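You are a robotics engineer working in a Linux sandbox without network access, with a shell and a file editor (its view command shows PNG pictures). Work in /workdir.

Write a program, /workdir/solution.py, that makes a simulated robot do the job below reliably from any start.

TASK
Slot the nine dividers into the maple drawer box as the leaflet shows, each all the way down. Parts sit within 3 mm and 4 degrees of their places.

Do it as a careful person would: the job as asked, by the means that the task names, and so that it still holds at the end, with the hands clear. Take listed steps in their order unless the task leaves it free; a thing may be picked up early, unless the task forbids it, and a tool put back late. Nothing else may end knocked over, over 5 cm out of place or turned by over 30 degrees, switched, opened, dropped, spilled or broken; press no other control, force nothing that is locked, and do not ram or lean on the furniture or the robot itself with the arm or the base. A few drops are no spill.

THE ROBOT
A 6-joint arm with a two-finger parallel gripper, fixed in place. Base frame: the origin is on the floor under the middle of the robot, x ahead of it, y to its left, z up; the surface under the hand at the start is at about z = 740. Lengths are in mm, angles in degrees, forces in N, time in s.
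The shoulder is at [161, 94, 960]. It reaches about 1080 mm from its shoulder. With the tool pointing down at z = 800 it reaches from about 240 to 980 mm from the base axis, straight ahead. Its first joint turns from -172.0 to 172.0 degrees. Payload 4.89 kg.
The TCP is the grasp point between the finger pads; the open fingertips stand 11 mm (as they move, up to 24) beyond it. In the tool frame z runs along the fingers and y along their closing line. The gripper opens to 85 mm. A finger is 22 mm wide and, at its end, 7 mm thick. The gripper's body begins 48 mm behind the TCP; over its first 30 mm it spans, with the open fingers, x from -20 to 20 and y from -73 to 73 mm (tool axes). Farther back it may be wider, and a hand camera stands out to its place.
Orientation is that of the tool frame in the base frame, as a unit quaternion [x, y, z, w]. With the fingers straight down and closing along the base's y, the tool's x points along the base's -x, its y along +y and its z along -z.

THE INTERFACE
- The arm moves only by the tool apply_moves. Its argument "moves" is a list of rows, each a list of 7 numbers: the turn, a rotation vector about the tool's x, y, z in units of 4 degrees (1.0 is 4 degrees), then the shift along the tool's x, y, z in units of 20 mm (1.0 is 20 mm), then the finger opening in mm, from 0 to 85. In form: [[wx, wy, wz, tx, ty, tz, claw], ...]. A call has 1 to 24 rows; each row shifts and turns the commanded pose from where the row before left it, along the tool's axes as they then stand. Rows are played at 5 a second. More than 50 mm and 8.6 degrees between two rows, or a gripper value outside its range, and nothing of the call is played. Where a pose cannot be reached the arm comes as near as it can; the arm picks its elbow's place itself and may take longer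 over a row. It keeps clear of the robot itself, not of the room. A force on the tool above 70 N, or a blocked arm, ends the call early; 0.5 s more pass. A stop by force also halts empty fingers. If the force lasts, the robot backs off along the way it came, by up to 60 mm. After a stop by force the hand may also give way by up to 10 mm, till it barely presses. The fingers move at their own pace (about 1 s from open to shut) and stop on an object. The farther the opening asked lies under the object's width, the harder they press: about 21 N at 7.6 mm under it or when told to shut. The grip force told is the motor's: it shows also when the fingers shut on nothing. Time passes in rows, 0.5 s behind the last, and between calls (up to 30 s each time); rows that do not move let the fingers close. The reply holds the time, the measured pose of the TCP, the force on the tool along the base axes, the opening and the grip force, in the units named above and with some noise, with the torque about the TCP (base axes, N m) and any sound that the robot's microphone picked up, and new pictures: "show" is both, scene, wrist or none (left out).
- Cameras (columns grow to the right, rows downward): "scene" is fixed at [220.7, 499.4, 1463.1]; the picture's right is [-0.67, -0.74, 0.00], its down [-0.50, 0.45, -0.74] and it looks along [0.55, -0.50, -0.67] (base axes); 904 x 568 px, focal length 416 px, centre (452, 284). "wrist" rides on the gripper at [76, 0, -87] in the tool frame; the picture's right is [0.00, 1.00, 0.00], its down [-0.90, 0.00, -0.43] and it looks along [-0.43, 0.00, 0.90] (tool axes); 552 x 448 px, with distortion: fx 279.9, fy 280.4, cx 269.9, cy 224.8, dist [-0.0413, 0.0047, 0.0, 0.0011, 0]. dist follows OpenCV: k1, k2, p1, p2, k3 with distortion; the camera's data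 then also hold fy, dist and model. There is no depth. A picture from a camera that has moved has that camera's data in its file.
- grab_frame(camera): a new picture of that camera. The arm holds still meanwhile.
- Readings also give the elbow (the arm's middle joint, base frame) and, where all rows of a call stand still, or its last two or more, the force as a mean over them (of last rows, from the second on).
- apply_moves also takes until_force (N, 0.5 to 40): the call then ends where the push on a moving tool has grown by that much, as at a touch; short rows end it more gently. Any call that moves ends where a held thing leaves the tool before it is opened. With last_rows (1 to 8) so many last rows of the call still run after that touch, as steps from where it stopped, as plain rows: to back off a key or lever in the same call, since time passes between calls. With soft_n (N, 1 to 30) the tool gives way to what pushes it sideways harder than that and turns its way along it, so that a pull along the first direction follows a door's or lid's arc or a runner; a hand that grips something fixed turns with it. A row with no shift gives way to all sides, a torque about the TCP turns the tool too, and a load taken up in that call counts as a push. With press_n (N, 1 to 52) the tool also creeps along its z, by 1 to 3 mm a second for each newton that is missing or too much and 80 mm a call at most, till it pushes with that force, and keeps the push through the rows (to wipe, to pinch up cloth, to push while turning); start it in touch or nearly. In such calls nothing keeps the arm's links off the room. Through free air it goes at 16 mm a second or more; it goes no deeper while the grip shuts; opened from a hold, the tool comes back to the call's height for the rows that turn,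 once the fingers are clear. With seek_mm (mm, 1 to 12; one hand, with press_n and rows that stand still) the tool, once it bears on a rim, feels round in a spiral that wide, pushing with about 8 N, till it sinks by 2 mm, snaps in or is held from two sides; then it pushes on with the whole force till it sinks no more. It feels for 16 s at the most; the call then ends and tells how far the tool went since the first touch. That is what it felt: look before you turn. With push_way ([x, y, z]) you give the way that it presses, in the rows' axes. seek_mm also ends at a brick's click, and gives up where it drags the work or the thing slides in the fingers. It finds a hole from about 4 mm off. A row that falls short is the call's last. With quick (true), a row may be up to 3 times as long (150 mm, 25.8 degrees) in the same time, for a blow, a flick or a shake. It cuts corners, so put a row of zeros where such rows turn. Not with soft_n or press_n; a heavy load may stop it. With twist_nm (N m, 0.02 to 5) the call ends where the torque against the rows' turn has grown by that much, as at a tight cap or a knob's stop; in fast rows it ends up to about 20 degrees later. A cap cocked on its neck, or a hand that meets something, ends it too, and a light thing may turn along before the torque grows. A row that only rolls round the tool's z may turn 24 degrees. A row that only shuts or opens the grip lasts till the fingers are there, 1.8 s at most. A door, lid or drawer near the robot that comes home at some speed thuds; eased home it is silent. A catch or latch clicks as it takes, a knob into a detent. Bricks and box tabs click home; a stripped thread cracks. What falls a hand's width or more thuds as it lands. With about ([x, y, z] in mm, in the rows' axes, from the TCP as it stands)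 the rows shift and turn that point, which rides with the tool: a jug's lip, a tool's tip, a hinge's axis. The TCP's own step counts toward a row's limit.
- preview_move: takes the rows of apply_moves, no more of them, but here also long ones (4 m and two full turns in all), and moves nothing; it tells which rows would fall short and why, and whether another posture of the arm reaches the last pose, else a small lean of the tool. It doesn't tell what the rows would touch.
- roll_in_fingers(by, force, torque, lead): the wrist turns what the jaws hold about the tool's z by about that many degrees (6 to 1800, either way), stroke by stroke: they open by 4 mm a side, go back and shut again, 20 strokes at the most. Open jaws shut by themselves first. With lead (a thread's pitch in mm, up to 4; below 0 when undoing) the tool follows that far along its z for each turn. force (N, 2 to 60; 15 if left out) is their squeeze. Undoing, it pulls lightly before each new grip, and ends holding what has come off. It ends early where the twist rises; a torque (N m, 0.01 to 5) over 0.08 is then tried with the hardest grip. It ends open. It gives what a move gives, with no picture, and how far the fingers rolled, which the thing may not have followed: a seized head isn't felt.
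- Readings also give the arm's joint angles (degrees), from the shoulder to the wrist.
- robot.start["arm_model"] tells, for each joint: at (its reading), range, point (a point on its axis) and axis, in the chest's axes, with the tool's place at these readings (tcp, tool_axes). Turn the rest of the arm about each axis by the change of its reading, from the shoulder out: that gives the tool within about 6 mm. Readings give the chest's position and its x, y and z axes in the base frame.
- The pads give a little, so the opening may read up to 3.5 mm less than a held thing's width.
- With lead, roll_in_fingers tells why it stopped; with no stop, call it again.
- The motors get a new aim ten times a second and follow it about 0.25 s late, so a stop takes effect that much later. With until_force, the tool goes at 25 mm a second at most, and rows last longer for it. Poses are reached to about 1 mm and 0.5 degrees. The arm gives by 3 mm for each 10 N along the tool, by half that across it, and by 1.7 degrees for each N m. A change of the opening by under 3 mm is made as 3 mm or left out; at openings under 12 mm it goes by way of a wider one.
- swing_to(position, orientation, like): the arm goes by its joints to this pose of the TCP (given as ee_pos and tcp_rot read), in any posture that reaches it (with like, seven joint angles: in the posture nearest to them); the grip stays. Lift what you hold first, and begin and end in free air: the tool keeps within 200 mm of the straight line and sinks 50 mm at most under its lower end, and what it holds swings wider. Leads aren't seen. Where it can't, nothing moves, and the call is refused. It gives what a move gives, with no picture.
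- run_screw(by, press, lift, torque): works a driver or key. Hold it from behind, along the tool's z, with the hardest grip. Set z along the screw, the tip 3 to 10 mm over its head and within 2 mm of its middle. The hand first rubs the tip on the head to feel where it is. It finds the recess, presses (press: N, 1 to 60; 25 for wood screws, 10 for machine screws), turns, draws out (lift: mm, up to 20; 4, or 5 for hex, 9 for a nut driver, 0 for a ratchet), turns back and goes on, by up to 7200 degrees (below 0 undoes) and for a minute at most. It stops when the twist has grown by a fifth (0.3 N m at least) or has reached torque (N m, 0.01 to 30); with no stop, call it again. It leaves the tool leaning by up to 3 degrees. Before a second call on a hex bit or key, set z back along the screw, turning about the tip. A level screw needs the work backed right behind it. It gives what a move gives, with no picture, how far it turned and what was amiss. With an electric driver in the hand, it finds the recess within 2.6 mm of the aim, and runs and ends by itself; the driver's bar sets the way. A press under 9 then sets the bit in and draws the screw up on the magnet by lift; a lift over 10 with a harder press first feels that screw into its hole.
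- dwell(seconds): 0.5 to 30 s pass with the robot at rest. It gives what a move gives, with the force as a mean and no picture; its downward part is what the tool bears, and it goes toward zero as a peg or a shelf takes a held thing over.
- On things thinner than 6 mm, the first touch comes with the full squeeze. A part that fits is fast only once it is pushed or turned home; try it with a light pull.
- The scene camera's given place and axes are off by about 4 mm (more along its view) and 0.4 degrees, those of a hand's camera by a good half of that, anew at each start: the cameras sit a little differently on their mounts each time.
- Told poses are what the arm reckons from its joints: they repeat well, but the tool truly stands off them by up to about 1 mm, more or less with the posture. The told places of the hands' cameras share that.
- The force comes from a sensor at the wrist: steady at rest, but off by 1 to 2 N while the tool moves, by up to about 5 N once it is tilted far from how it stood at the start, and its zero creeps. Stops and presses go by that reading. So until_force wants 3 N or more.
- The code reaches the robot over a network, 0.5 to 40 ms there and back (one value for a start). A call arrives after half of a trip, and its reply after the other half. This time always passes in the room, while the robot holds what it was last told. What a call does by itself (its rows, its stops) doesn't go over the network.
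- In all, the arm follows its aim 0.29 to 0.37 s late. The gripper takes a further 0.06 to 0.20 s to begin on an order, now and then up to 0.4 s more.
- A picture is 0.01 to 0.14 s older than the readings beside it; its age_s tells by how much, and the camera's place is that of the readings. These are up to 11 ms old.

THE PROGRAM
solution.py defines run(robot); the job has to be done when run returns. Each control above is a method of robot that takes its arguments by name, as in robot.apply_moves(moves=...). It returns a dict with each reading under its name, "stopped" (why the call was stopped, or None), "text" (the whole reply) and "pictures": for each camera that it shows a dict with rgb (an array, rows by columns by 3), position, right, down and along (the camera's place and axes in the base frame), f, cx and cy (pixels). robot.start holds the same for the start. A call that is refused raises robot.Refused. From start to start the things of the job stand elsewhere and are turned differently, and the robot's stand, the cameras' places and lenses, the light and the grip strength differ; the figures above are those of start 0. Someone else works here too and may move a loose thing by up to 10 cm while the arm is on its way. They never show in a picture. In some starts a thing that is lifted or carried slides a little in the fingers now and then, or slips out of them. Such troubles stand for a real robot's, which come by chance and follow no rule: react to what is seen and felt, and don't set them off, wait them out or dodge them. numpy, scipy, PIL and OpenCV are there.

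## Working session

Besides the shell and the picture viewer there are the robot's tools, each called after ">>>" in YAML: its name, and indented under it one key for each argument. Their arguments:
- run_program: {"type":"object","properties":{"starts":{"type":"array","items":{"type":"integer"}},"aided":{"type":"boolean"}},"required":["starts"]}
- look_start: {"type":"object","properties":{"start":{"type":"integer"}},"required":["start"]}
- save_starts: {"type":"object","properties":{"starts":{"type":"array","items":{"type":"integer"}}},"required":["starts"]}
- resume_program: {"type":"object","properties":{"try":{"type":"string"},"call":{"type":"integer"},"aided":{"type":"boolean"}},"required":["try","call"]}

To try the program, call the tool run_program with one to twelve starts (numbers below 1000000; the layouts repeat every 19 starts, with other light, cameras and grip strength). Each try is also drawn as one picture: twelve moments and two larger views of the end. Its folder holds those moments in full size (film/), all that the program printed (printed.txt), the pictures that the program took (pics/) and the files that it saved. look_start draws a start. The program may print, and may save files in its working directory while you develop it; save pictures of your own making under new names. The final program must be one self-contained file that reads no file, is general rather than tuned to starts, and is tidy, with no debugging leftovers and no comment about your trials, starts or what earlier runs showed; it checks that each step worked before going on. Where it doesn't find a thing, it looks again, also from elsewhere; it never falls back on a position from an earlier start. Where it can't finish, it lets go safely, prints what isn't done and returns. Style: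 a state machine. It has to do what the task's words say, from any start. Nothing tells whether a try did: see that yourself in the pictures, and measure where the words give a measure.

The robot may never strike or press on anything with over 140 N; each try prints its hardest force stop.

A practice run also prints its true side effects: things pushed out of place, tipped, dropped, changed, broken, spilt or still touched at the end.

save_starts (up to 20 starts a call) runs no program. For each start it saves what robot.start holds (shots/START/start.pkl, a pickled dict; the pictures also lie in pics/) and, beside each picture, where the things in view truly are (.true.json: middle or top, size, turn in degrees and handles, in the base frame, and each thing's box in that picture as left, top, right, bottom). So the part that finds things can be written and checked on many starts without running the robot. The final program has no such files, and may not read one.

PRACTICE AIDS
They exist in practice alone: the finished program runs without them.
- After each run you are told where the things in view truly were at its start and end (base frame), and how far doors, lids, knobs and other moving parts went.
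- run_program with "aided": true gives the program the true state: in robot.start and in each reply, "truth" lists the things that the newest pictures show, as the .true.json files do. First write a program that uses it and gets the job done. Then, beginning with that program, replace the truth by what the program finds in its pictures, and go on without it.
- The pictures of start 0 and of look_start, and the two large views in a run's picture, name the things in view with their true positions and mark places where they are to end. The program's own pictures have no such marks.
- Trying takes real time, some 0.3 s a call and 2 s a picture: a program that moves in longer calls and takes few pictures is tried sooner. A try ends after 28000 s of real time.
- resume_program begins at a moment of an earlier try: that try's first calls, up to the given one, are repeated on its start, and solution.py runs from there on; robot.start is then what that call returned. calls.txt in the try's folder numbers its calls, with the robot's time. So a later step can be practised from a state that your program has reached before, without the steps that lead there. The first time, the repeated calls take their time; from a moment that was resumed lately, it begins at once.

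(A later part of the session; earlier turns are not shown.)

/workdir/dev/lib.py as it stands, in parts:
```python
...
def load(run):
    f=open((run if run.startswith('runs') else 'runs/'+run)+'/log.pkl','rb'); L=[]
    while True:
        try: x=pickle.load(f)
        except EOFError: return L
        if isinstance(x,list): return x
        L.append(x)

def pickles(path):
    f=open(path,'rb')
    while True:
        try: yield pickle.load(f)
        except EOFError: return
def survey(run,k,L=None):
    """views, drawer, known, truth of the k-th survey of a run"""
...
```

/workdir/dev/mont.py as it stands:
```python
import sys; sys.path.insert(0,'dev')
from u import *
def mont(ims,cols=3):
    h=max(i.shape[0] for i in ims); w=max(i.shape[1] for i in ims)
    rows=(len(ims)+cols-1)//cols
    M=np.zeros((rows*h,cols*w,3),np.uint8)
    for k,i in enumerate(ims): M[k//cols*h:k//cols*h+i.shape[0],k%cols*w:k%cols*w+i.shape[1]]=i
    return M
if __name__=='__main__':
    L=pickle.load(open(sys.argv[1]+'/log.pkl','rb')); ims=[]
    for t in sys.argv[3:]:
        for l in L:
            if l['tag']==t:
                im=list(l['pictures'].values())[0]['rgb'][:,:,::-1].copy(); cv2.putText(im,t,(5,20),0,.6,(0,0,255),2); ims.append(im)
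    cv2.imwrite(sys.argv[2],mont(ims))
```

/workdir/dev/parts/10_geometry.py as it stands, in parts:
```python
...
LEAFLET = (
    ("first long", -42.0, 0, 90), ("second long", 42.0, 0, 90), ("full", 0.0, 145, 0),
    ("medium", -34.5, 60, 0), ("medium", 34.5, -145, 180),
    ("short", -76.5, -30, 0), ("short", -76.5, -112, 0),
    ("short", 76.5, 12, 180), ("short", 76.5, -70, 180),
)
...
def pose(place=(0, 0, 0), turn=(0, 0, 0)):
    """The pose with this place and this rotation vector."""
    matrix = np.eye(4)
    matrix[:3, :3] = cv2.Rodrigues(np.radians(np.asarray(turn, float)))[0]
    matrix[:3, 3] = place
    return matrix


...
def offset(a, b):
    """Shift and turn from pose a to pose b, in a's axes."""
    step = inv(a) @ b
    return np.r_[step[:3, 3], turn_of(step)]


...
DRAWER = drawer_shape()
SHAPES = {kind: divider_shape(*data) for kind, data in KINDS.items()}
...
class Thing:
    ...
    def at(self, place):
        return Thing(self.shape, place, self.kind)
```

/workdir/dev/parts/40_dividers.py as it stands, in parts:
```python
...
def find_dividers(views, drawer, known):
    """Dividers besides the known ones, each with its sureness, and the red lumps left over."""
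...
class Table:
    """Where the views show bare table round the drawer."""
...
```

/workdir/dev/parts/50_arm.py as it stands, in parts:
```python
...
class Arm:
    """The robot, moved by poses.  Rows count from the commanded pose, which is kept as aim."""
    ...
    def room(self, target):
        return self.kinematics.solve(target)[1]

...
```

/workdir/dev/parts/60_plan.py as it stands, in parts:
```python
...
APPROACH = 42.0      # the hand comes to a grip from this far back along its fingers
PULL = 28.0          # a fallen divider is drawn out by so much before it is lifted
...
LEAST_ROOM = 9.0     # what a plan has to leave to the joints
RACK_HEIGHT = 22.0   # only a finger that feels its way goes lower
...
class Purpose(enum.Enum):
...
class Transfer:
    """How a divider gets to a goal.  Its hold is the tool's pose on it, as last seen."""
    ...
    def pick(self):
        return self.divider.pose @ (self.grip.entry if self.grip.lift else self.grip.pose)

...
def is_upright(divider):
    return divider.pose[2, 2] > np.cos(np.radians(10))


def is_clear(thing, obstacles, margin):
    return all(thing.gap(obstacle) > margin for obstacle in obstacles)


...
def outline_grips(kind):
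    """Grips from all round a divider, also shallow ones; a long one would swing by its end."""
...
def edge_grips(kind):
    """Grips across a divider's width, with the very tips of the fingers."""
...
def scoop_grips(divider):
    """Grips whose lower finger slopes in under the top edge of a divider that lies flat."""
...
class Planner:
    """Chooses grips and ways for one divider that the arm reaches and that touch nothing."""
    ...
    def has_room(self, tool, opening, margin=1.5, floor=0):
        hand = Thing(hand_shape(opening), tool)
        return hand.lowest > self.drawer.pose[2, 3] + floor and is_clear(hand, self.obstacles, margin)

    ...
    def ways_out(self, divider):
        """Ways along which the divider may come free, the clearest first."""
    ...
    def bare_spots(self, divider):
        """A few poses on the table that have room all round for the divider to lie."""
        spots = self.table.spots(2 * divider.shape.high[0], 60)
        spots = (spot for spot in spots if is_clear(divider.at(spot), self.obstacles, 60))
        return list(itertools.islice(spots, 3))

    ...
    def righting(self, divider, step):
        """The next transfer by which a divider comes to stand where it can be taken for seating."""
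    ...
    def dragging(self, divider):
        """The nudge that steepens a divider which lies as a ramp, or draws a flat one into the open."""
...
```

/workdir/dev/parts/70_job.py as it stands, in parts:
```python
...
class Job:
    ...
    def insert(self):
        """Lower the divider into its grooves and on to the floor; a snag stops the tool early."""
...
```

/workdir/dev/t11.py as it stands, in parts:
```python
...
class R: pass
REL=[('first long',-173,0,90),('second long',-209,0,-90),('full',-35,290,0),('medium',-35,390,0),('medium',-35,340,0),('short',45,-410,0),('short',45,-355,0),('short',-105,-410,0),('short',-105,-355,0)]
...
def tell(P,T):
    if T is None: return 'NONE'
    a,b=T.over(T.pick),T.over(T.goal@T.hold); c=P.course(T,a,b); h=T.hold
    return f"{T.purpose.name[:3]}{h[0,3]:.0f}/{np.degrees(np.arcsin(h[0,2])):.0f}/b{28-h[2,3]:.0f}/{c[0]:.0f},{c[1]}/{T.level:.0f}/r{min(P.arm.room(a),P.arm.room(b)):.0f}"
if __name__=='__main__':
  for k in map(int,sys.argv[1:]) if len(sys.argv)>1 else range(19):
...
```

>>> run_program:
  starts: [501,502,503,504,505,506,507,508,509,510,511,512]
  aided: true

```text
start 501: the program ran to its end; ended at 665 s after 240 calls; force stops 0; side effects: none; picture: runs/019_start501/film.png
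truly, at the start (base frame, mm): long divider middle [612.0, 110.0, 773.0], turned -90.0 degrees; long divider middle [576.0, 110.0, 773.0], turned 90.0 degrees; full cross divider middle [750.0, 400.0, 773.0], turned 0.0 degrees; medium cross divider middle [750.0, 450.0, 773.0], turned 0.0 degrees; medium cross divider middle [750.0, 500.0, 773.0], turned 0.0 degrees; short cross divider middle [680.0, -245.0, 773.0], turned 0.0 degrees; short cross divider middle [680.0, -300.0, 773.0], turned 0.0 degrees; short cross divider middle [830.0, -245.0, 773.0], turned 0.0 degrees; short cross divider middle [830.0, -300.0, 773.0], turned 0.0 degrees; maple drawer box middle [785.0, 82.0, 789.0], turned -90.0 degrees
truly, at the end (base frame, mm): long divider middle [744.0, 110.0, 780.0], turned -90.0 degrees; long divider middle [828.0, 110.0, 780.0], turned -90.0 degrees; full cross divider middle [786.0, 255.0, 780.0], turned 0.0 degrees; medium cross divider middle [820.0, -35.0, 780.0], turned 180.0 degrees; medium cross divider middle [751.0, 170.0, 780.0], turned 0.0 degrees; short cross divider middle [862.0, 40.0, 780.0], turned -180.0 degrees; short cross divider middle [862.0, 121.0, 780.0], turned 180.0 degrees; short cross divider middle [709.0, -2.0, 780.0], turned 0.0 degrees; short cross divider middle [709.0, 80.0, 780.0], turned 0.0 degrees; maple drawer box middle [785.0, 82.0, 789.0], turned -90.0 degrees; leaflet middle [1086.0, 193.0, 873.0], turned -95.0 degrees
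drops {4: ('carry', 0.91), 6: ('carry', 0.97)}
LOST 4 SEAT 219.1 [  -8. -146.  141.] None 0.0
LAY 4 medium [  30. -147.   73.   -2.  124. -126.] 
STAND 4 medium [ -50. -246.  101.    0. -127.  127.] scoop
LOST 6 SEAT 437.0 [ -76. -113.  165.] None 0.0
STAND 6 short [ -69. -112.   59.   -0.  -27.    0.] 
All nine dividers are seated.
cpu 98 MB 297

start 502: the program ran to its end; ended at 1062 s after 313 calls; force stops 0; side effects: none; picture: runs/019_start502/film.png
truly, at the start (base frame, mm): long divider middle [712.0, 110.0, 773.0], turned -90.0 degrees; long divider middle [676.0, 110.0, 773.0], turned 90.0 degrees; full cross divider middle [850.0, 400.0, 773.0], turned 0.0 degrees; medium cross divider middle [850.0, 450.0, 773.0], turned 0.0 degrees; medium cross divider middle [850.0, 500.0, 773.0], turned 0.0 degrees; short cross divider middle [780.0, -245.0, 773.0], turned 0.0 degrees; short cross divider middle [780.0, -300.0, 773.0], turned 0.0 degrees; short cross divider middle [930.0, -245.0, 773.0], turned 0.0 degrees; short cross divider middle [930.0, -300.0, 773.0], turned 0.0 degrees
truly, at the end (base frame, mm): long divider middle [843.0, 109.0, 780.0], turned -90.0 degrees; long divider middle [927.0, 109.0, 780.0], turned -90.0 degrees; full cross divider middle [884.0, 254.0, 780.0], turned 0.0 degrees; medium cross divider middle [919.0, -36.0, 780.0], turned -180.0 degrees; medium cross divider middle [850.0, 169.0, 780.0], turned 0.0 degrees; short cross divider middle [962.0, 121.0, 780.0], turned -180.0 degrees; short cross divider middle [904.0, -165.0, 797.0], turned -18.0 degrees; short cross divider middle [809.0, 78.0, 780.0], turned 0.0 degrees; maple drawer box middle [885.0, 81.0, 789.0], turned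 -90.0 degrees
drops {3: ('carry', 0.74), 6: ('carry', 0.29)}
LOST 3 SEAT 182.0 [-62.  60. 142.] None 0.0
STAND 3 medium [-31.  85.  87.  34.   6.   1.] 
CAUGHT 3 [0. 0. 1.] [0. 0. 1.] 6.1 [-1.1  0.7 -1.1]
CAUGHT 3 [ 0.1 -0.6  0.8] [ 0. -2.  2.] 6.1 [-0.4  1.8 -2. ]
LOST 6 SEAT 439.0 [ -10. -215.  164.] None 0.0
Not done: not seated are short.
cpu 165 MB 383

start 503: the program ran to its end; ended at 1013 s after 368 calls; force stops 0; side effects: none; picture: runs/019_start503/film.png
truly, at the start (base frame, mm): long divider middle [612.0, 160.0, 773.0], turned -90.0 degrees; long divider middle [552.0, 142.0, 768.0], turned 90.0 degrees; full cross divider middle [750.0, 450.0, 773.0], turned 0.0 degrees; medium cross divider middle [750.0, 500.0, 773.0], turned 0.0 degrees; medium cross divider middle [750.0, 550.0, 773.0], turned 0.0 degrees; short cross divider middle [680.0, -195.0, 773.0], turned 0.0 degrees; short cross divider middle [680.0, -250.0, 773.0], turned 0.0 degrees; short cross divider middle [830.0, -195.0, 773.0], turned 0.0 degrees; short cross divider middle [830.0, -250.0, 773.0], turned 0.0 degrees
truly, at the end (base frame, mm): long divider middle [743.0, 159.0, 780.0], turned -90.0 degrees; long divider middle [826.0, 159.0, 780.0], turned -90.0 degrees; full cross divider middle [784.0, 305.0, 780.0], turned 0.0 degrees; medium cross divider middle [750.0, 220.0, 780.0], turned 0.0 degrees; medium cross divider middle [819.0, 14.0, 780.0], turned -180.0 degrees; short cross divider middle [861.0, 89.0, 780.0], turned -180.0 degrees; short cross divider middle [860.0, 171.0, 780.0], turned -180.0 degrees; short cross divider middle [709.0, 47.0, 780.0], turned 0.0 degrees; short cross divider middle [708.0, 129.0,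 780.0], turned 0.0 degrees; maple drawer box middle [785.0, 131.0, 789.0], turned -90.0 degrees; leaflet middle [1107.0, 41.0, 873.0], turned -103.0 degrees
drops {3: ('carry', 0.78), 4: ('carry', 0.35), 5: ('carry', 0.81)}
LOST 3 SEAT 179.2 [-77.  61. 141.] None 6.8
TAKE BACK 3
CAUGHT on the way back [  0.   0. -26.] [-0.9  1.7 -0.4]
STAND 3 medium [-31.  69.  90.  14.   7.   1.] 
CAUGHT 3 [0. 0. 1.] [0. 0. 1.] 6.0 [-0.2  0.5 -1.1]
CAUGHT 3 [ 0.1 -0.2  1. ] [ 0. -1.  4.] 6.0 [-1.2  0.  -1.2]
STAND 3 medium [-31.  69.  90.  15.   7.   1.] 
CAUGHT 3 [0. 0. 1.] [-1.  1.  7.] 6.0 [-1.8  0.5 -2. ]
CAUGHT 3 [ 0.1 -0.3  1. ] [ 0. -1.  2.] 6.0 [-0.6  0.3 -1.7]
STAND 3 medium [-31.  68.  90.  15.   7.   1.] 
CAUGHT 3 [0. 0. 1.] [0. 0. 1.] 6.0 [-1.4 -0.4 -0.6]
CAUGHT 3 [ 0.1 -0.3  1. ] [ 0. -0.  1.] 6.0 [-1.7  0.1 -1.5]
STAND 3 medium [-31.  67.  90.  16.   7.   1.] 
LOST 4 SEAT 600.5 [-98. 150. 142.] None 6.0
TAKE BACK 4
LOST 5 SEAT 768.2 [-76. -30. 165.] None 0.0
STAND 5 short [-70. -40.  84.  -2. -36.  -1.] 
All nine dividers are seated.
cpu 140 MB 314

start 504: the program ran to its end; ended at 548 s after 203 calls; force stops 0; side effects: none; picture: runs/019_start504/film.png
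truly, at the start (base frame, mm): long divider middle [512.0, 110.0, 773.0], turned -90.0 degrees; long divider middle [476.0, 110.0, 773.0], turned 90.0 degrees; full cross divider middle [650.0, 400.0, 773.0], turned 0.0 degrees; medium cross divider middle [650.0, 450.0, 773.0], turned 0.0 degrees; medium cross divider middle [650.0, 500.0, 773.0], turned 0.0 degrees; short cross divider middle [580.0, -245.0, 773.0], turned 0.0 degrees; short cross divider middle [580.0, -300.0, 773.0], turned 0.0 degrees; short cross divider middle [730.0, -245.0, 773.0], turned 0.0 degrees; short cross divider middle [730.0, -300.0, 773.0], turned 0.0 degrees
truly, at the end (base frame, mm): long divider middle [643.0, 110.0, 780.0], turned -90.0 degrees; long divider middle [727.0, 110.0, 780.0], turned -90.0 degrees; full cross divider middle [685.0, 255.0, 780.0], turned 0.0 degrees; medium cross divider middle [720.0, -35.0, 780.0], turned -180.0 degrees; medium cross divider middle [650.0, 170.0, 780.0], turned 0.0 degrees; short cross divider middle [762.0, 122.0, 780.0], turned -180.0 degrees; short cross divider middle [761.0, 40.0, 780.0], turned 180.0 degrees; short cross divider middle [609.0, -3.0, 780.0], turned 0.0 degrees; short cross divider middle [609.0, 80.0, 780.0], turned 0.0 degrees; maple drawer box middle [685.0, 82.0, 789.0], turned -90.0 degrees; leaflet middle [973.0, 178.0, 873.0], turned -85.0 degrees
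drops {7: ('lift', 0.47)}
LOST 7 SEAT 308.3 [-101. -410.  165.] None 0.0
LAY 8 short [-107. -386.   25.  -89.   -0.    0.] 
STAND 8 short [ -50. -238.  101.  -90.   -0.    0.] scoop
SNAG 8 57.6
All nine dividers are seated.
cpu 69 MB 295

start 505: the program ran to its end; ended at 1205 s after 396 calls; force stops 0; side effects: none; picture: runs/019_start505/film.png
truly, at the start (base frame, mm): long divider middle [512.0, 110.0, 773.0], turned -90.0 degrees; long divider middle [476.0, 110.0, 773.0], turned 90.0 degrees; full cross divider middle [650.0, 400.0, 773.0], turned 0.0 degrees; medium cross divider middle [650.0, 450.0, 773.0], turned 0.0 degrees; medium cross divider middle [650.0, 500.0, 773.0], turned 0.0 degrees; short cross divider middle [580.0, -245.0, 773.0], turned 0.0 degrees; short cross divider middle [580.0, -300.0, 773.0], turned 0.0 degrees; short cross divider middle [730.0, -245.0, 773.0], turned 0.0 degrees; short cross divider middle [730.0, -300.0, 773.0], turned 0.0 degrees
truly, at the end (base frame, mm): long divider middle [643.0, 109.0, 780.0], turned -90.0 degrees; long divider middle [726.0, 109.0, 780.0], turned -90.0 degrees; full cross divider middle [684.0, 254.0, 780.0], turned -180.0 degrees; medium cross divider middle [719.0, -35.0, 780.0], turned -180.0 degrees; medium cross divider middle [650.0, 170.0, 780.0], turned 0.0 degrees; short cross divider middle [761.0, 39.0, 780.0], turned 180.0 degrees; short cross divider middle [761.0, 121.0, 780.0], turned -180.0 degrees; short cross divider middle [609.0, -4.0, 780.0], turned 0.0 degrees; short cross divider middle [608.0, 79.0, 780.0], turned 0.0 degrees; maple drawer box middle [685.0, 81.0, 789.0], turned -90.0 degrees; leaflet middle [1045.0, 190.0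, 873.0], turned -93.0 degrees
drops {0: ('lift', 0.44), 2: ('lift', 0.56), 3: ('carry', 0.82)}
LOST 0 SEAT 83.2 [-173.   -3.  166.] None 0.0
LOST 1 SEAT 189.1 [-209.    6.  165.] stopped in row 5: the held thi 0.0
LOST 2 SEAT 302.8 [-111.  290.  140.] None 0.0
NUDGE 2 full [ -35.  262.   21.    0.  145. -106.] 4 [-25.   0.   0.]
NUDGE 2 full [ -54.  262.   19.   -0. -114. -139.] 4 [ 0. 25.  0.]
DISCARD 2 full [-54. 266.  22. 136.  -0.  -0.] 
LAY 2 full [ -68.  563.    3.   10. -124. -122.] 
STAND 2 full [ -50. -238.  101.    0. -127. -127.] scoop
LOST 3 SEAT 814.1 [-73.  61. 142.] None 6.8
TAKE BACK 3
CAUGHT on the way back [ -0.   0. -30.] [-3.3  1.4  0.5]
STAND 3 medium [-31.  72.  89.  22.   7.   1.] 
CAUGHT 3 [0. 0. 1.] [-0. -0.  1.] 6.0 [-1.8  0.1  0.3]
LOST 6 SEAT 1029.4 [  46. -355.  165.] stopped in row 6: the held thi 0.0
All nine dividers are seated.
cpu 214 MB 301

start 506: the program ran to its end; ended at 978 s after 313 calls; force stops 0; side effects: none; picture: runs/019_start506/film.png
truly, at the start (base frame, mm): long divider middle [562.0, 160.0, 773.0], turned -90.0 degrees; long divider middle [526.0, 160.0, 773.0], turned 90.0 degrees; full cross divider middle [700.0, 450.0, 773.0], turned 0.0 degrees; medium cross divider middle [700.0, 500.0, 773.0], turned 0.0 degrees; medium cross divider middle [700.0, 550.0, 773.0], turned 0.0 degrees; short cross divider middle [630.0, -195.0, 773.0], turned 0.0 degrees; short cross divider middle [630.0, -250.0, 773.0], turned 0.0 degrees; short cross divider middle [780.0, -195.0, 773.0], turned 0.0 degrees; short cross divider middle [780.0, -250.0, 773.0], turned 0.0 degrees; maple drawer box middle [735.0, 132.0, 789.0], turned -90.0 degrees
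truly, at the end (base frame, mm): long divider middle [693.0, 161.0, 780.0], turned -90.0 degrees; long divider middle [777.0, 161.0, 780.0], turned -90.0 degrees; full cross divider middle [736.0, 306.0, 780.0], turned 0.0 degrees; medium cross divider middle [770.0, 16.0, 780.0], turned 180.0 degrees; medium cross divider middle [701.0, 221.0, 780.0], turned 0.0 degrees; short cross divider middle [812.0, 172.0, 780.0], turned -180.0 degrees; short cross divider middle [659.0, 48.0, 780.0], turned 0.0 degrees; short cross divider middle [721.0, -18.0, 788.0], turned 180.0 degrees; short cross divider middle [659.0, 131.0, 780.0], turned 0.0 degrees; maple drawer box middle [735.0, 133.0, 789.0], turned -90.0 degrees; leaflet middle [1092.0, 24.0, 873.0], turned -96.0 degrees
drops {0: ('carry', 0.91), 6: ('carry', 0.71), 8: ('carry', 0.35)}
LOST 0 SEAT 81.6 [-42.   1. 165.] None 0.0
LOST 6 SEAT 326.7 [ -77. -113.  164.] None 0.0
NUDGE 6 short [-82. -65.  47. -43. -73.  36.] 4 [ 5. 21.  0.]
LAY 6 short [-74. -48.  52. -29. -86.  30.] 
STAND 8 short [ -50. -246.  101.   -0. -127.  127.] scoop
LOST 8 SEAT 630.2 [  20. -160.  164.] None 0.0
Not done: not seated are short.
cpu 134 MB 368

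start 507: the program ran to its end; ended at 570 s after 199 calls; force stops 0; side effects: none; picture: runs/019_start507/film.png
truly, at the start (base frame, mm): long divider middle [512.0, 110.0, 773.0], turned -90.0 degrees; long divider middle [476.0, 110.0, 773.0], turned 90.0 degrees; full cross divider middle [650.0, 400.0, 773.0], turned 0.0 degrees; medium cross divider middle [650.0, 450.0, 773.0], turned 0.0 degrees; medium cross divider middle [650.0, 500.0, 773.0], turned 0.0 degrees; short cross divider middle [580.0, -245.0, 773.0], turned 0.0 degrees; short cross divider middle [580.0, -300.0, 773.0], turned 0.0 degrees; short cross divider middle [730.0, -245.0, 773.0], turned 0.0 degrees; short cross divider middle [730.0, -300.0, 773.0], turned 0.0 degrees
truly, at the end (base frame, mm): long divider middle [644.0, 110.0, 780.0], turned -90.0 degrees; long divider middle [727.0, 110.0, 780.0], turned -90.0 degrees; full cross divider middle [686.0, 255.0, 780.0], turned 0.0 degrees; medium cross divider middle [720.0, -35.0, 780.0], turned 180.0 degrees; medium cross divider middle [651.0, 170.0, 780.0], turned 0.0 degrees; short cross divider middle [762.0, 40.0, 780.0], turned 180.0 degrees; short cross divider middle [762.0, 122.0, 780.0], turned -180.0 degrees; short cross divider middle [609.0, -2.0, 780.0], turned 0.0 degrees; short cross divider middle [609.0, 80.0, 780.0], turned 0.0 degrees; maple drawer box middle [685.0, 82.0, 789.0], turned -90.0 degrees; leaflet middle [1043.0, 78.0, 873.0], turned -93.0 degrees
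drops {4: ('align', 0.72), 5: ('carry', 0.87), 6: ('lift', 0.48)}
LET FALL at align 4
LOST 5 SEAT 302.6 [-81. -30. 166.] None 0.0
LOST 6 SEAT 370.6 [  42. -356.  165.] None 0.0
All nine dividers are seated.
cpu 81 MB 298

start 508: the program ran to its end; ended at 875 s after 284 calls; force stops 0; side effects: none; picture: runs/019_start508/film.png
truly, at the start (base frame, mm): long divider middle [562.0, 60.0, 773.0], turned -90.0 degrees; long divider middle [526.0, 60.0, 773.0], turned 90.0 degrees; full cross divider middle [700.0, 350.0, 773.0], turned 0.0 degrees; medium cross divider middle [700.0, 400.0, 773.0], turned 0.0 degrees; medium cross divider middle [700.0, 450.0, 773.0], turned 0.0 degrees; short cross divider middle [630.0, -295.0, 773.0], turned 0.0 degrees; short cross divider middle [630.0, -350.0, 773.0], turned 0.0 degrees; short cross divider middle [780.0, -295.0, 773.0], turned 0.0 degrees; short cross divider middle [780.0, -350.0, 773.0], turned 0.0 degrees
truly, at the end (base frame, mm): long divider middle [693.0, 59.0, 780.0], turned -90.0 degrees; long divider middle [777.0, 60.0, 780.0], turned -90.0 degrees; full cross divider middle [734.0, 204.0, 780.0], turned 0.0 degrees; medium cross divider middle [770.0, -86.0, 780.0], turned 180.0 degrees; medium cross divider middle [700.0, 120.0, 780.0], turned 0.0 degrees; short cross divider middle [812.0, -10.0, 780.0], turned -180.0 degrees; short cross divider middle [811.0, 71.0, 780.0], turned -180.0 degrees; short cross divider middle [658.0, -53.0, 780.0], turned 0.0 degrees; short cross divider middle [658.0, 30.0, 780.0], turned 0.0 degrees; maple drawer box middle [735.0, 31.0, 789.0], turned -90.0 degrees; leaflet middle [1058.0, 167.0, 873.0], turned -98.0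 degrees
drops {2: ('carry', 0.34), 3: ('carry', 0.82), 5: ('carry', 0.95)}
LOST 2 SEAT 152.8 [-77. 144. 141.] None 0.0
STAND 2 full [  -8.  169.   72.   -7. -122.  123.] scoop
LOST 3 SEAT 507.7 [-76.  60. 140.] None 7.6
TAKE BACK 3
CAUGHT on the way back [ -1.   0. -30.] [-2.9  2.9  0.7]
STAND 3 medium [-31.  72.  89.  21.   7.   1.] 
CAUGHT 3 [0. 0. 1.] [0. 0. 9.] 6.1 [ 1.3  2.5 -0.3]
CAUGHT 3 [ 0.1 -0.4  0.9] [ 1. -2.  6.] 6.1 [ 2.4  2.1 -0.9]
LOST 5 SEAT 702.0 [-76. -31. 164.] None 0.0
All nine dividers are seated.
cpu 170 MB 310

start 509: the program ran to its end; ended at 1752 s after 507 calls; force stops 0; side effects: none; picture: runs/019_start509/film.png
truly, at the start (base frame, mm): long divider middle [612.0, 60.0, 773.0], turned -90.0 degrees; long divider middle [576.0, 60.0, 773.0], turned 90.0 degrees; full cross divider middle [750.0, 350.0, 773.0], turned 0.0 degrees; medium cross divider middle [750.0, 400.0, 773.0], turned 0.0 degrees; medium cross divider middle [750.0, 450.0, 773.0], turned 0.0 degrees; short cross divider middle [680.0, -295.0, 773.0], turned 0.0 degrees; short cross divider middle [680.0, -350.0, 773.0], turned 0.0 degrees; short cross divider middle [830.0, -295.0, 773.0], turned 0.0 degrees; short cross divider middle [830.0, -350.0, 773.0], turned 0.0 degrees; maple drawer box middle [785.0, 32.0, 789.0], turned -90.0 degrees
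truly, at the end (base frame, mm): long divider middle [743.0, 60.0, 780.0], turned -90.0 degrees; long divider middle [828.0, 60.0, 780.0], turned -90.0 degrees; full cross divider middle [785.0, 205.0, 780.0], turned 0.0 degrees; medium cross divider middle [819.0, -85.0, 780.0], turned 180.0 degrees; medium cross divider middle [751.0, 120.0, 780.0], turned 0.0 degrees; short cross divider middle [708.0, -53.0, 780.0], turned 0.0 degrees; short cross divider middle [603.0, -344.0, 743.0], turned -80.0 degrees; short cross divider middle [708.0, 30.0, 780.0], turned 0.0 degrees; short cross divider middle [748.0, -259.0, 743.0], turned 15.0 degrees; maple drawer box middle [785.0, 32.0, 789.0], turned -90.0 degrees; leaflet middle [1116.0, 75.0, 873.0], turned -86.0 degrees
drops {5: ('carry', 0.29), 6: ('carry', 0.12), 8: ('lift', 0.21)}
TAKE BACK 0
LOST 5 SEAT 384.4 [ -22. -199.  166.] None 0.0
LOST 6 SEAT 505.5 [-105. -409.  141.] stopped in row 5: the held thi 0.0
LOST 6 SEAT 599.7 [-176. -323.  141.] None 0.0
NUDGE 7 short [  -8. -303.    3.  -91.    3.   -3.] 4 [-49. -49.   0.]
NUDGE 7 short [ -25. -311.    3.  -91.   -7.    6.] 4 [-32. -32.   0.]
NUDGE 7 short [ -37. -319.    3.  -90.  -12.   12.] 4 [-25.   0.   0.]
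NUDGE 7 short [ -37. -319.    3.  -90.  -12.   12.] 4 [-25.   0.   0.]
LAY 7 short [-182. -403.    3.  -73.   62.  -62.] 
NO GRASP 7 66.4 [  0.6  -0.1 -19.8   0.    0.1   0. ]
LAY 7 short [-182. -403.    3.  -73.   62.  -62.] 
NO GRASP 7 66.0 [  0.2   0.6 -13.7   0.1   0.2  -0. ]
LAY 7 short [-182. -403.    3.  -73.   61.  -62.] 
NO GRASP 7 66.8 [  0.5  -0.2 -19.7   0.1   0.    0.1]
LAY 7 short [-182. -403.    3.  -73.   62.  -62.] 
NO GRASP 7 66.0 [  0.7  -0.2 -13.2   0.2   0.1  -0.1]
LAY 7 short [-182. -403.    3.  -73.   62.  -62.] 
NO GRASP 7 66.0 [ -0.   -0.3 -19.6   0.2  -0.    0.1]
Not done: not seated are short, short.
cpu 334 MB 333

start 510: the program ran to its end; ended at 866 s after 281 calls; force stops 0; side effects: none; picture: runs/019_start510/film.png
truly, at the start (base frame, mm): long divider middle [512.0, 110.0, 773.0], turned -90.0 degrees; long divider middle [476.0, 110.0, 773.0], turned 90.0 degrees; full cross divider middle [650.0, 400.0, 773.0], turned 0.0 degrees; medium cross divider middle [650.0, 450.0, 773.0], turned 0.0 degrees; medium cross divider middle [650.0, 500.0, 773.0], turned 0.0 degrees; short cross divider middle [580.0, -245.0, 773.0], turned 0.0 degrees; short cross divider middle [580.0, -300.0, 773.0], turned 0.0 degrees; short cross divider middle [730.0, -245.0, 773.0], turned 0.0 degrees; short cross divider middle [730.0, -300.0, 773.0], turned 0.0 degrees; maple drawer box middle [685.0, 82.0, 789.0], turned -90.0 degrees
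truly, at the end (base frame, mm): long divider middle [644.0, 109.0, 780.0], turned -90.0 degrees; long divider middle [728.0, 110.0, 780.0], turned -90.0 degrees; full cross divider middle [686.0, 255.0, 780.0], turned 0.0 degrees; medium cross divider middle [721.0, -36.0, 780.0], turned -180.0 degrees; medium cross divider middle [651.0, 170.0, 780.0], turned 0.0 degrees; short cross divider middle [762.0, 122.0, 780.0], turned -180.0 degrees; short cross divider middle [610.0, -3.0, 780.0], turned 0.0 degrees; short cross divider middle [715.0, -80.0, 796.0], turned -180.0 degrees; short cross divider middle [609.0, 79.0, 780.0], turned 0.0 degrees; maple drawer box middle [686.0, 82.0, 789.0], turned -90.0 degrees; leaflet middle [1040.0, -2.0, 873.0], turned -87.0 degrees
drops {0: ('carry', 0.87), 6: ('carry', 0.49), 8: ('carry', 0.48)}
LOST 0 SEAT 81.9 [-42.  -3. 165.] None 0.0
SNAG 4 31.8
LOST 6 SEAT 333.3 [ -58. -151.  167.] None 0.0
NUDGE 6 short [   1. -188.   44.  -36.  106.  106.] 4 [22.  0.  0.]
NOT THERE 6
NUDGE 8 short [   8. -189.   46.  -38.  104.  104.] 4 [22.  0.  0.]
Not done: not seated are short.
cpu 162 MB 314

start 511: the program ran to its end; ended at 478 s after 175 calls; force stops 0; side effects: none; picture: runs/019_start511/film.png
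truly, at the start (base frame, mm): long divider middle [712.0, 60.0, 773.0], turned -90.0 degrees; long divider middle [676.0, 60.0, 773.0], turned 90.0 degrees; full cross divider middle [850.0, 350.0, 773.0], turned 0.0 degrees; medium cross divider middle [850.0, 400.0, 773.0], turned 0.0 degrees; medium cross divider middle [850.0, 450.0, 773.0], turned 0.0 degrees; short cross divider middle [780.0, -295.0, 773.0], turned 0.0 degrees; short cross divider middle [780.0, -350.0, 773.0], turned 0.0 degrees; short cross divider middle [930.0, -295.0, 773.0], turned 0.0 degrees; short cross divider middle [930.0, -350.0, 773.0], turned 0.0 degrees; maple drawer box middle [885.0, 32.0, 789.0], turned -90.0 degrees
truly, at the end (base frame, mm): long divider middle [844.0, 60.0, 780.0], turned -90.0 degrees; long divider middle [927.0, 60.0, 780.0], turned -90.0 degrees; full cross divider middle [885.0, 205.0, 780.0], turned 0.0 degrees; medium cross divider middle [920.0, -85.0, 780.0], turned 180.0 degrees; medium cross divider middle [851.0, 120.0, 780.0], turned 0.0 degrees; short cross divider middle [962.0, -11.0, 780.0], turned -180.0 degrees; short cross divider middle [962.0, 71.0, 780.0], turned -180.0 degrees; short cross divider middle [810.0, -52.0, 780.0], turned 0.0 degrees; short cross divider middle [810.0, 30.0, 780.0], turned 0.0 degrees; maple drawer box middle [885.0, 32.0, 789.0], turned -90.0 degrees
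drops {7: ('lift', 0.36)}
SNAG 2 55.5
LOST 7 SEAT 320.3 [-117. -410.  165.] None 0.0
All nine dividers are seated.
cpu 57 MB 293

start 512: the program ran to its end; ended at 503 s after 132 calls; force stops 0; side effects: none; picture: runs/019_start512/film.png
truly, at the start (base frame, mm): long divider middle [712.0, 160.0, 773.0], turned -90.0 degrees; long divider middle [676.0, 160.0, 773.0], turned 90.0 degrees; full cross divider middle [850.0, 450.0, 773.0], turned 0.0 degrees; medium cross divider middle [850.0, 500.0, 773.0], turned 0.0 degrees; medium cross divider middle [850.0, 550.0, 773.0], turned 0.0 degrees; short cross divider middle [780.0, -195.0, 773.0], turned 0.0 degrees; short cross divider middle [780.0, -250.0, 773.0], turned 0.0 degrees; short cross divider middle [930.0, -195.0, 773.0], turned 0.0 degrees; short cross divider middle [930.0, -250.0, 773.0], turned 0.0 degrees
truly, at the end (base frame, mm): long divider middle [843.0, 159.0, 780.0], turned -90.0 degrees; long divider middle [927.0, 160.0, 780.0], turned -90.0 degrees; full cross divider middle [854.0, 468.0, 765.0], turned 0.0 degrees; medium cross divider middle [850.0, 499.0, 773.0], turned 0.0 degrees; medium cross divider middle [850.0, 550.0, 773.0], turned 0.0 degrees; short cross divider middle [780.0, -195.0, 773.0], turned 0.0 degrees; short cross divider middle [780.0, -250.0, 773.0], turned 0.0 degrees; short cross divider middle [930.0, -195.0, 773.0], turned 0.0 degrees; short cross divider middle [930.0, -250.0, 773.0], turned 0.0 degrees; maple drawer box middle [885.0, 132.0, 789.0], turned -90.0 degrees
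drops {2: ('carry', 0.73)}
LOST 2 SEAT 158.0 [-78. 145. 140.] None 5.9
TAKE BACK 2
Not done: not seated are full, medium, medium, short, short, short, short.
cpu 188 MB 314
```

```bash
cd /workdir; export OMP_NUM_THREADS=1 OPENBLAS_NUM_THREADS=1; for s in 502 506 510 512; do echo "#### $s"; grep -nE "^== |^   |lumps|plan|nudge|dragged|locate" runs/019_start$s/trace.txt | tail -32 | sed 's/array//g; s/  */ /g' | cut -c1-150 | grep -vE "^[0-9]+: (short|medium|full).* 3[2-4]\.[0-9]* +-?0\.[0-9]* +-?0\.[0-9]* " | tail -16; done
```

```text
#### 502
342:== PLAN 8 613.7
343:== LOOK_ROUND 8 613.7
345:== SURVEY 8 657.3
367:lumps [(1772, ([218., -84., 54.])), (756, ([ 29., -284., 79.]))]
368:== LOOK_CLOSER 8 657.3
369:== SURVEY 8 819.5
391:lumps [(1267, ([220., -84., 52.])), (671, ([ 30., -284., 78.]))]
392:== PLAN 8 819.5
393:== LOOK_ROUND 8 819.5
395:== SURVEY 8 882.0
417:lumps [(1729, ([218., -84., 54.])), (758, ([ 30., -284., 79.]))]
418:== LOOK_CLOSER 8 882.0
419:== SURVEY 8 1045.5
441:lumps [(1230, ([220., -84., 52.])), (676, ([ 30., -283., 78.]))]
442:== PLAN 8 1045.5
443:== GIVE_UP 8 1045.5
#### 506
379:== LOOK_ROUND 8 696.9
381:== SURVEY 8 752.1
398:lumps [(3165, ([ -9., -181., 40.]))]
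399:== LOOK_CLOSER 8 752.1
400:== SURVEY 8 893.5
417:lumps [(4793, ([ -12., -179., 38.]))]
418:== PLAN 8 893.5
419:== LOOK_ROUND 8 893.5
421:== SURVEY 8 951.4
433: short [ -6.88 -178.91 40.38 85.77 34.24 -35.09] 0.0 | err [ 7. -0.2 -7.9] rise 68/16 yaw 180.0 tilt 90
434:lumps []
435:== LOOK_CLOSER 8 951.4
436:== SURVEY 8 968.6
453:lumps [(4984, ([ -12., -179., 40.]))]
454:== PLAN 8 968.6
455:== GIVE_UP 8 968.6
#### 510
437:lumps []
438:== LOOK_CLOSER 8 765.7
439:== SURVEY 8 784.7
453: short [ 29.31 -189.9 55.72 -53.23 89.97 90.66] 1.4491926 | err [ 0. 0.3 -0.1] rise 85/32 yaw -180.0 tilt 90
454:lumps []
455:== PLAN 8 784.7
456:== LOOK_ROUND 8 784.7
458:== SURVEY 8 837.6
481: short [ 29.17 -189.76 55.82 -53.29 89.91 90.39] 1.5780332 | err [-0.1 0.4 -0.1] rise 85/32 yaw -180.0 tilt 90
482:lumps []
483:== LOOK_CLOSER 8 837.6
484:== SURVEY 8 858.7
497: short [ 29.29 -189.92 55.7 -53.18 89.95 90.58] 1.5630668 | err [ 0. 0.2 -0.2] rise 85/32 yaw -180.0 tilt 90
498:lumps []
499:== PLAN 8 858.7
500:== GIVE_UP 8 858.7
#### 512
183: full [ -30.83 308.98 26.34 -0.08 -132.07 -122.12] 3.2898962 | err [-0.1 0.5 0.9] rise 1/-50 yaw 0.0 tilt 90
189: medium [-34.42 342.24 33.13 5.25 0. -0.04] 3.4207232 | err [ 0.4 2.8 -0.4] rise 0/0 yaw 0.0 tilt 0
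190:lumps []
191:== PLAN 2 371.7
192:== LOOK_ROUND 2 371.7
194:== SURVEY 2 448.2
207: full [ -30.85 308.62 25.25 -0.07 -127.8 -126.72] 2.9114532 | err [ 0.1 0.3 -0.2] rise 0/-50 yaw 0.0 tilt 90
213: medium [-34.43 342.57 33.35 6.44 0.01 -0.05] 1.8215982 | err [ 0.5 3.2 -0.1] rise 0/0 yaw 0.0 tilt 0
214:lumps []
215:== LOOK_CLOSER 2 448.2
216:== SURVEY 2 471.3
232: full [-31.15 308.86 26.59 0.07 132.16 122.17] 3.4200573 | err [-0.2 0.5 1.1] rise 0/-50 yaw 0.0 tilt 90
238: medium [-34.73 342.31 33.65 6.2 0.03 -0.03] 3.3066509 | err [0.2 3. 0.2] rise 0/0 yaw 0.0 tilt 0
239:lumps []
240:== PLAN 2 471.3
241:== GIVE_UP 2 471.3
```

```bash
cd /workdir; export OMP_NUM_THREADS=1 OPENBLAS_NUM_THREADS=1; for s in 502 506 510 512 509; do python3 -c "
import sys; sys.path.insert(0,'dev')
from lib import *
print($s,len(list(pickles('runs/019_start$s/surveys.pkl'))))"; done; python3 dev/t28.py 019_start502 7 1 | cut -c1-250; cp v/t.png v/t502.png;  python3 dev/t28.py 019_start506 7 | cut -c1-250; cp v/t.png v/t506.png
```

```text
502 9
506 12
510 14
512 7
509 25
14 views 8 known 6 s
MISSED short cross divider [  19.17 -274.67   57.35] -18.0 45 [  7. 106.] []
[(1729, array([218., -84.,  54.])), (758, array([  30., -284.,   79.]))]
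18 views 8 known 5 s
MISSED short cross divider [ -14.06 -178.66   48.19] 180.0 90 [12. 84.] []
[(4961, array([ -12., -179.,   40.]))]
```

View /workdir/v/t502.png

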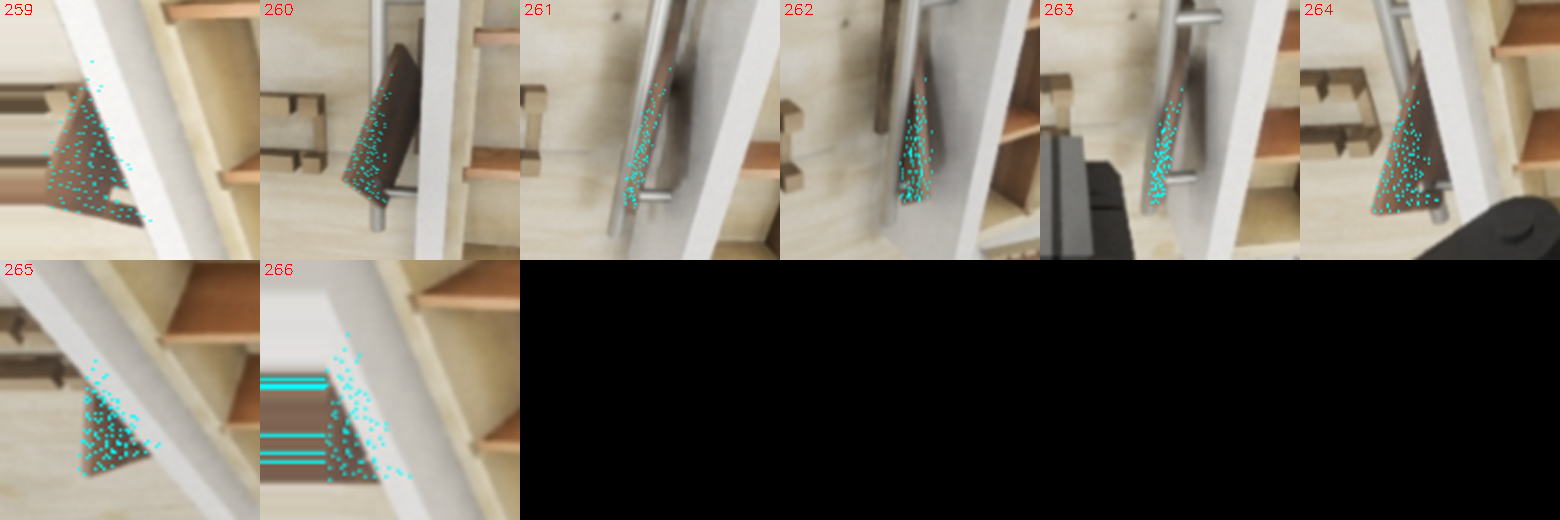

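View /workdir/v/t506.png

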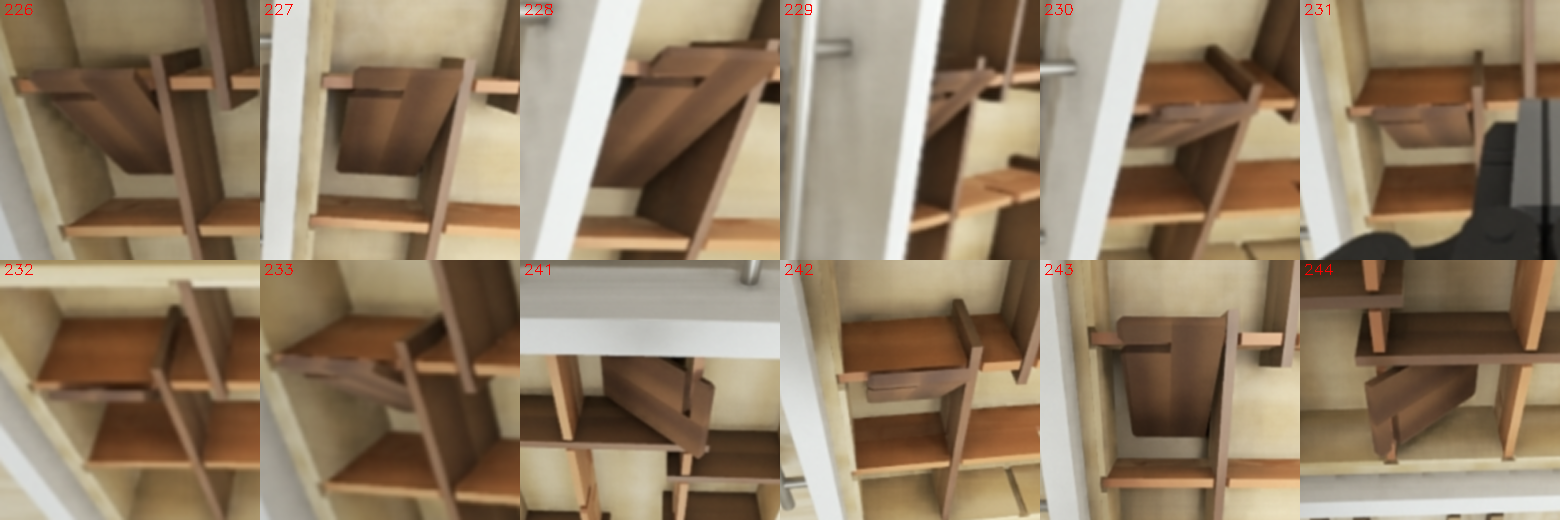

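```bash
cd /workdir; export OMP_NUM_THREADS=1 OPENBLAS_NUM_THREADS=1; cat > dev/t34.py <<'E'
"""t34 run:k : cache the scene of a survey, tell why grips fail"""
from lib import *
from t11 import REL,R,tell
import os
def scene(a):
    f='v/scene_'+a.replace(':','_')+'.pkl'
    if not os.path.exists(f):
        run,k=a.split(':'); L=load(run); views,dr,known,truth=survey(run,int(k),L)
        found,lumps=find_dividers(views,dr,known); table=Table(views,dr,list(found))
        pickle.dump((L[0][2],dr.pose,[(k.kind,k.pose) for k in known],[(k.kind,k.pose) for k in found],table.corner,table.margins),open(f,'wb'))
    st,dp,known,found,corner,margins=pickle.load(open(f,'rb')); r=R(); r.start=st; arm=Arm(r); dr=Thing(DRAWER,dp)
    table=Table.__new__(Table); table.corner,table.margins=corner,margins
    T=lambda l:[Thing(SHAPES[a],p,a) for a,p in l]
    return arm,table,dr,T(known),T(found),[Thing(SHAPES[a],dr.pose@pose((x,y,33),Z*t),a) for a,x,y,t in REL]
def why(P,T,tool,way=Z):
    grip,back=T.grip,tool@pose(-Z*APPROACH)
    drawn=[pose(s)@tool for s in (way*8,way*PULL,way*PULL+Z*22,way*PULL+Z*47)]
    if not P.has_room(tool,grip.opening): return 'hand'
    if not all(P.has_room(h,grip.opening) for h in ((tool+back)/2,*drawn[1:])): return 'hand way'
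    if not P.has_room(back,grip.opening,floor=RACK_HEIGHT): return 'back'
    if min(P.arm.room(tool),P.arm.room(back)+6)<=LEAST_ROOM: return 'reach'
    if not all(is_clear(T.divider.at(h@inv(T.hold)),P.others,-2.5) for h in drawn[1 if grip.lift else 0:]): return 'drawn'
    return 'ok'
if __name__=='__main__':
  for a in sys.argv[1:]:
    arm,table,dr,known,found,stands=scene(a)
    for d in found:
        if not is_upright(d):
            P=Planner(arm,table,dr,known+[o for o in found if o is not d],stands,[]); way=P.ways_out(d)[0]
            print(a,d.kind,offset(dr.pose,d.pose).round(),'axes',(inv(dr.pose)@d.pose)[:3,:3].T.ravel(),'way',way,'spots',[offset(dr.pose,s)[[0,1,5]].round() for s in P.bare_spots(d)])
            for name,gs in (('outline',outline_grips(d.kind)),('edge',edge_grips(d.kind)),('scoop',scoop_grips(d))):
                c=collections.Counter()
                for g in gs:
                    T=Transfer(Purpose.STAND,d,g,d.pose); c[why(P,T,T.pick,way) if T.pick[2,2]<-0.45 else 'up']+=1
                print('  ',name,dict(c))
            t0=time.time(); T=P.righting(d,[k for k,s in enumerate(LEAFLET) if s[0]==d.kind][-1])
            print('  ',tell(P,T),T and offset(dr.pose,T.goal).round(),'' if T else (lambda n:n and (n.tool[:3,3]-dr.pose[:3,3],n.shift))(P.dragging(d)),round(time.time()-t0),'s')
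E
python3 dev/t34.py 019_start510:13 019_start512:6 019_start509:24 2>&1 | sed 's/array//g; s/  */ /g'
```

```text
019_start510:13 short [ 29. -190. 56. -53. 90. 91.] axes [-0.49 -0. -0.87 -0.87 -0.01 0.49 -0.01 1. 0. ] way [0. 0. 1.] spots [([-189., 343., 90.]), ([-189., 373., 90.]), ([-189., 402., 90.])]
 outline {'up': 746, 'hand': 196, 'back': 4, 'hand way': 6}
 edge {'hand': 432, 'up': 1080}
 scoop {'up': 14}
 NONE None None 2 s
019_start512:6 full [-31. 309. 27. 0. 132. 122.] axes [-1. 0. 0. 0. 0.08 1. 0. 1. -0.08] way [0. 0. 1.] spots [([-70., 491., 0.]), ([-40., 491., 0.]), ([-10., 491., 0.])]
 outline {'up': 1604}
 edge {'hand': 1596, 'up': 1596}
 scoop {'hand': 38}
 NONE None None 25 s
019_start512:6 short [ 4. 236. -4. 160. -0. -1.] axes [ 1. -0. -0.02 0. -0.94 0.33 -0.02 -0.33 -0.94] way [0.02 0.33 0.94] spots [([-100., -551., 90.]), ([-100., -581., 90.]), ([ -70., -551., 90.])]
 outline {'up': 530, 'hand': 422}
 edge {'up': 1512}
 scoop {'up': 14}
 NONE None None 3 s
019_start509:24 short [-182. -403. 3. -73. 62. -62.] axes [ 0.17 -0.98 -0.01 0. 0.01 -1. 0.98 0.17 0. ] way [0. 0. 1.] spots [([-130., -521., 0.]), ([-130., -551., 0.]), ([-130., -551., 90.])]
 outline {'up': 952}
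 edge {'up': 756, 'hand': 300, 'ok': 456}
 scoop {'hand': 14}
 LAY0/0/b28/-100,0/94/r30 [ -50. -246. 101. -0. -127. 127.] 2 s
019_start509:24 short [ -37. -319. 3. -90. -12. 12.] axes [ 0.96 0.26 -0. 0. -0.01 -1. -0.26 0.96 -0.01] way [0. 0. 1.] spots [([-130., -521., 0.]), ([-129., -581., 0.]), ([-129., -581., 90.])]
 outline {'up': 952}
 edge {'up': 756, 'hand': 752, 'hand way': 4}
 scoop {'hand': 14}
 NONE None (([ -37.54, -318.5 , 29.55]), ([-25., 0., 0.])) 2 s
```

```bash
cd /workdir; export OMP_NUM_THREADS=1 OPENBLAS_NUM_THREADS=1; python3 dev/t28.py 019_start510 13 >/dev/null; cp v/t.png v/t510.png;  python3 dev/t28.py 019_start512 6 | cut -c1-200; cp v/t.png v/t512.png; python3 dev/t28.py 019_start509 24 | cut -c1-200; python3 -c "
import cv2,numpy as np
a=[cv2.imread(f'v/{n}.png') for n in ('t510','t512','t')]
cv2.imwrite('v/t.png',np.vstack([x[-260:] for x in a]))"
```

```text
18 views 2 known 8 s
FOUND full cross divider [-30.73 308.38  25.53] 0.0 90 [22. 28.] [('full', array([ -30.92,  308.41,   25.32,   -0.06, -127.34, -127.12]), np.float32(3.2251365))]
[]
22 views 7 known 3 s
FOUND short cross divider [-181.8  -404.05    2.84] -80.0 90 [0. 6.] [('short', array([-181.91, -403.15,    3.12,  -73.27,   61.85,  -61.66]), np.float32(1.0022448))]
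FOUND short cross divider [ -36.8  -319.05    2.84] 15.0 90 [0. 6.] [('short', array([ -37.25, -318.56,    2.78,  -89.9 ,  -11.99,   11.92]), np.float32(0.74108744))]
[]
```

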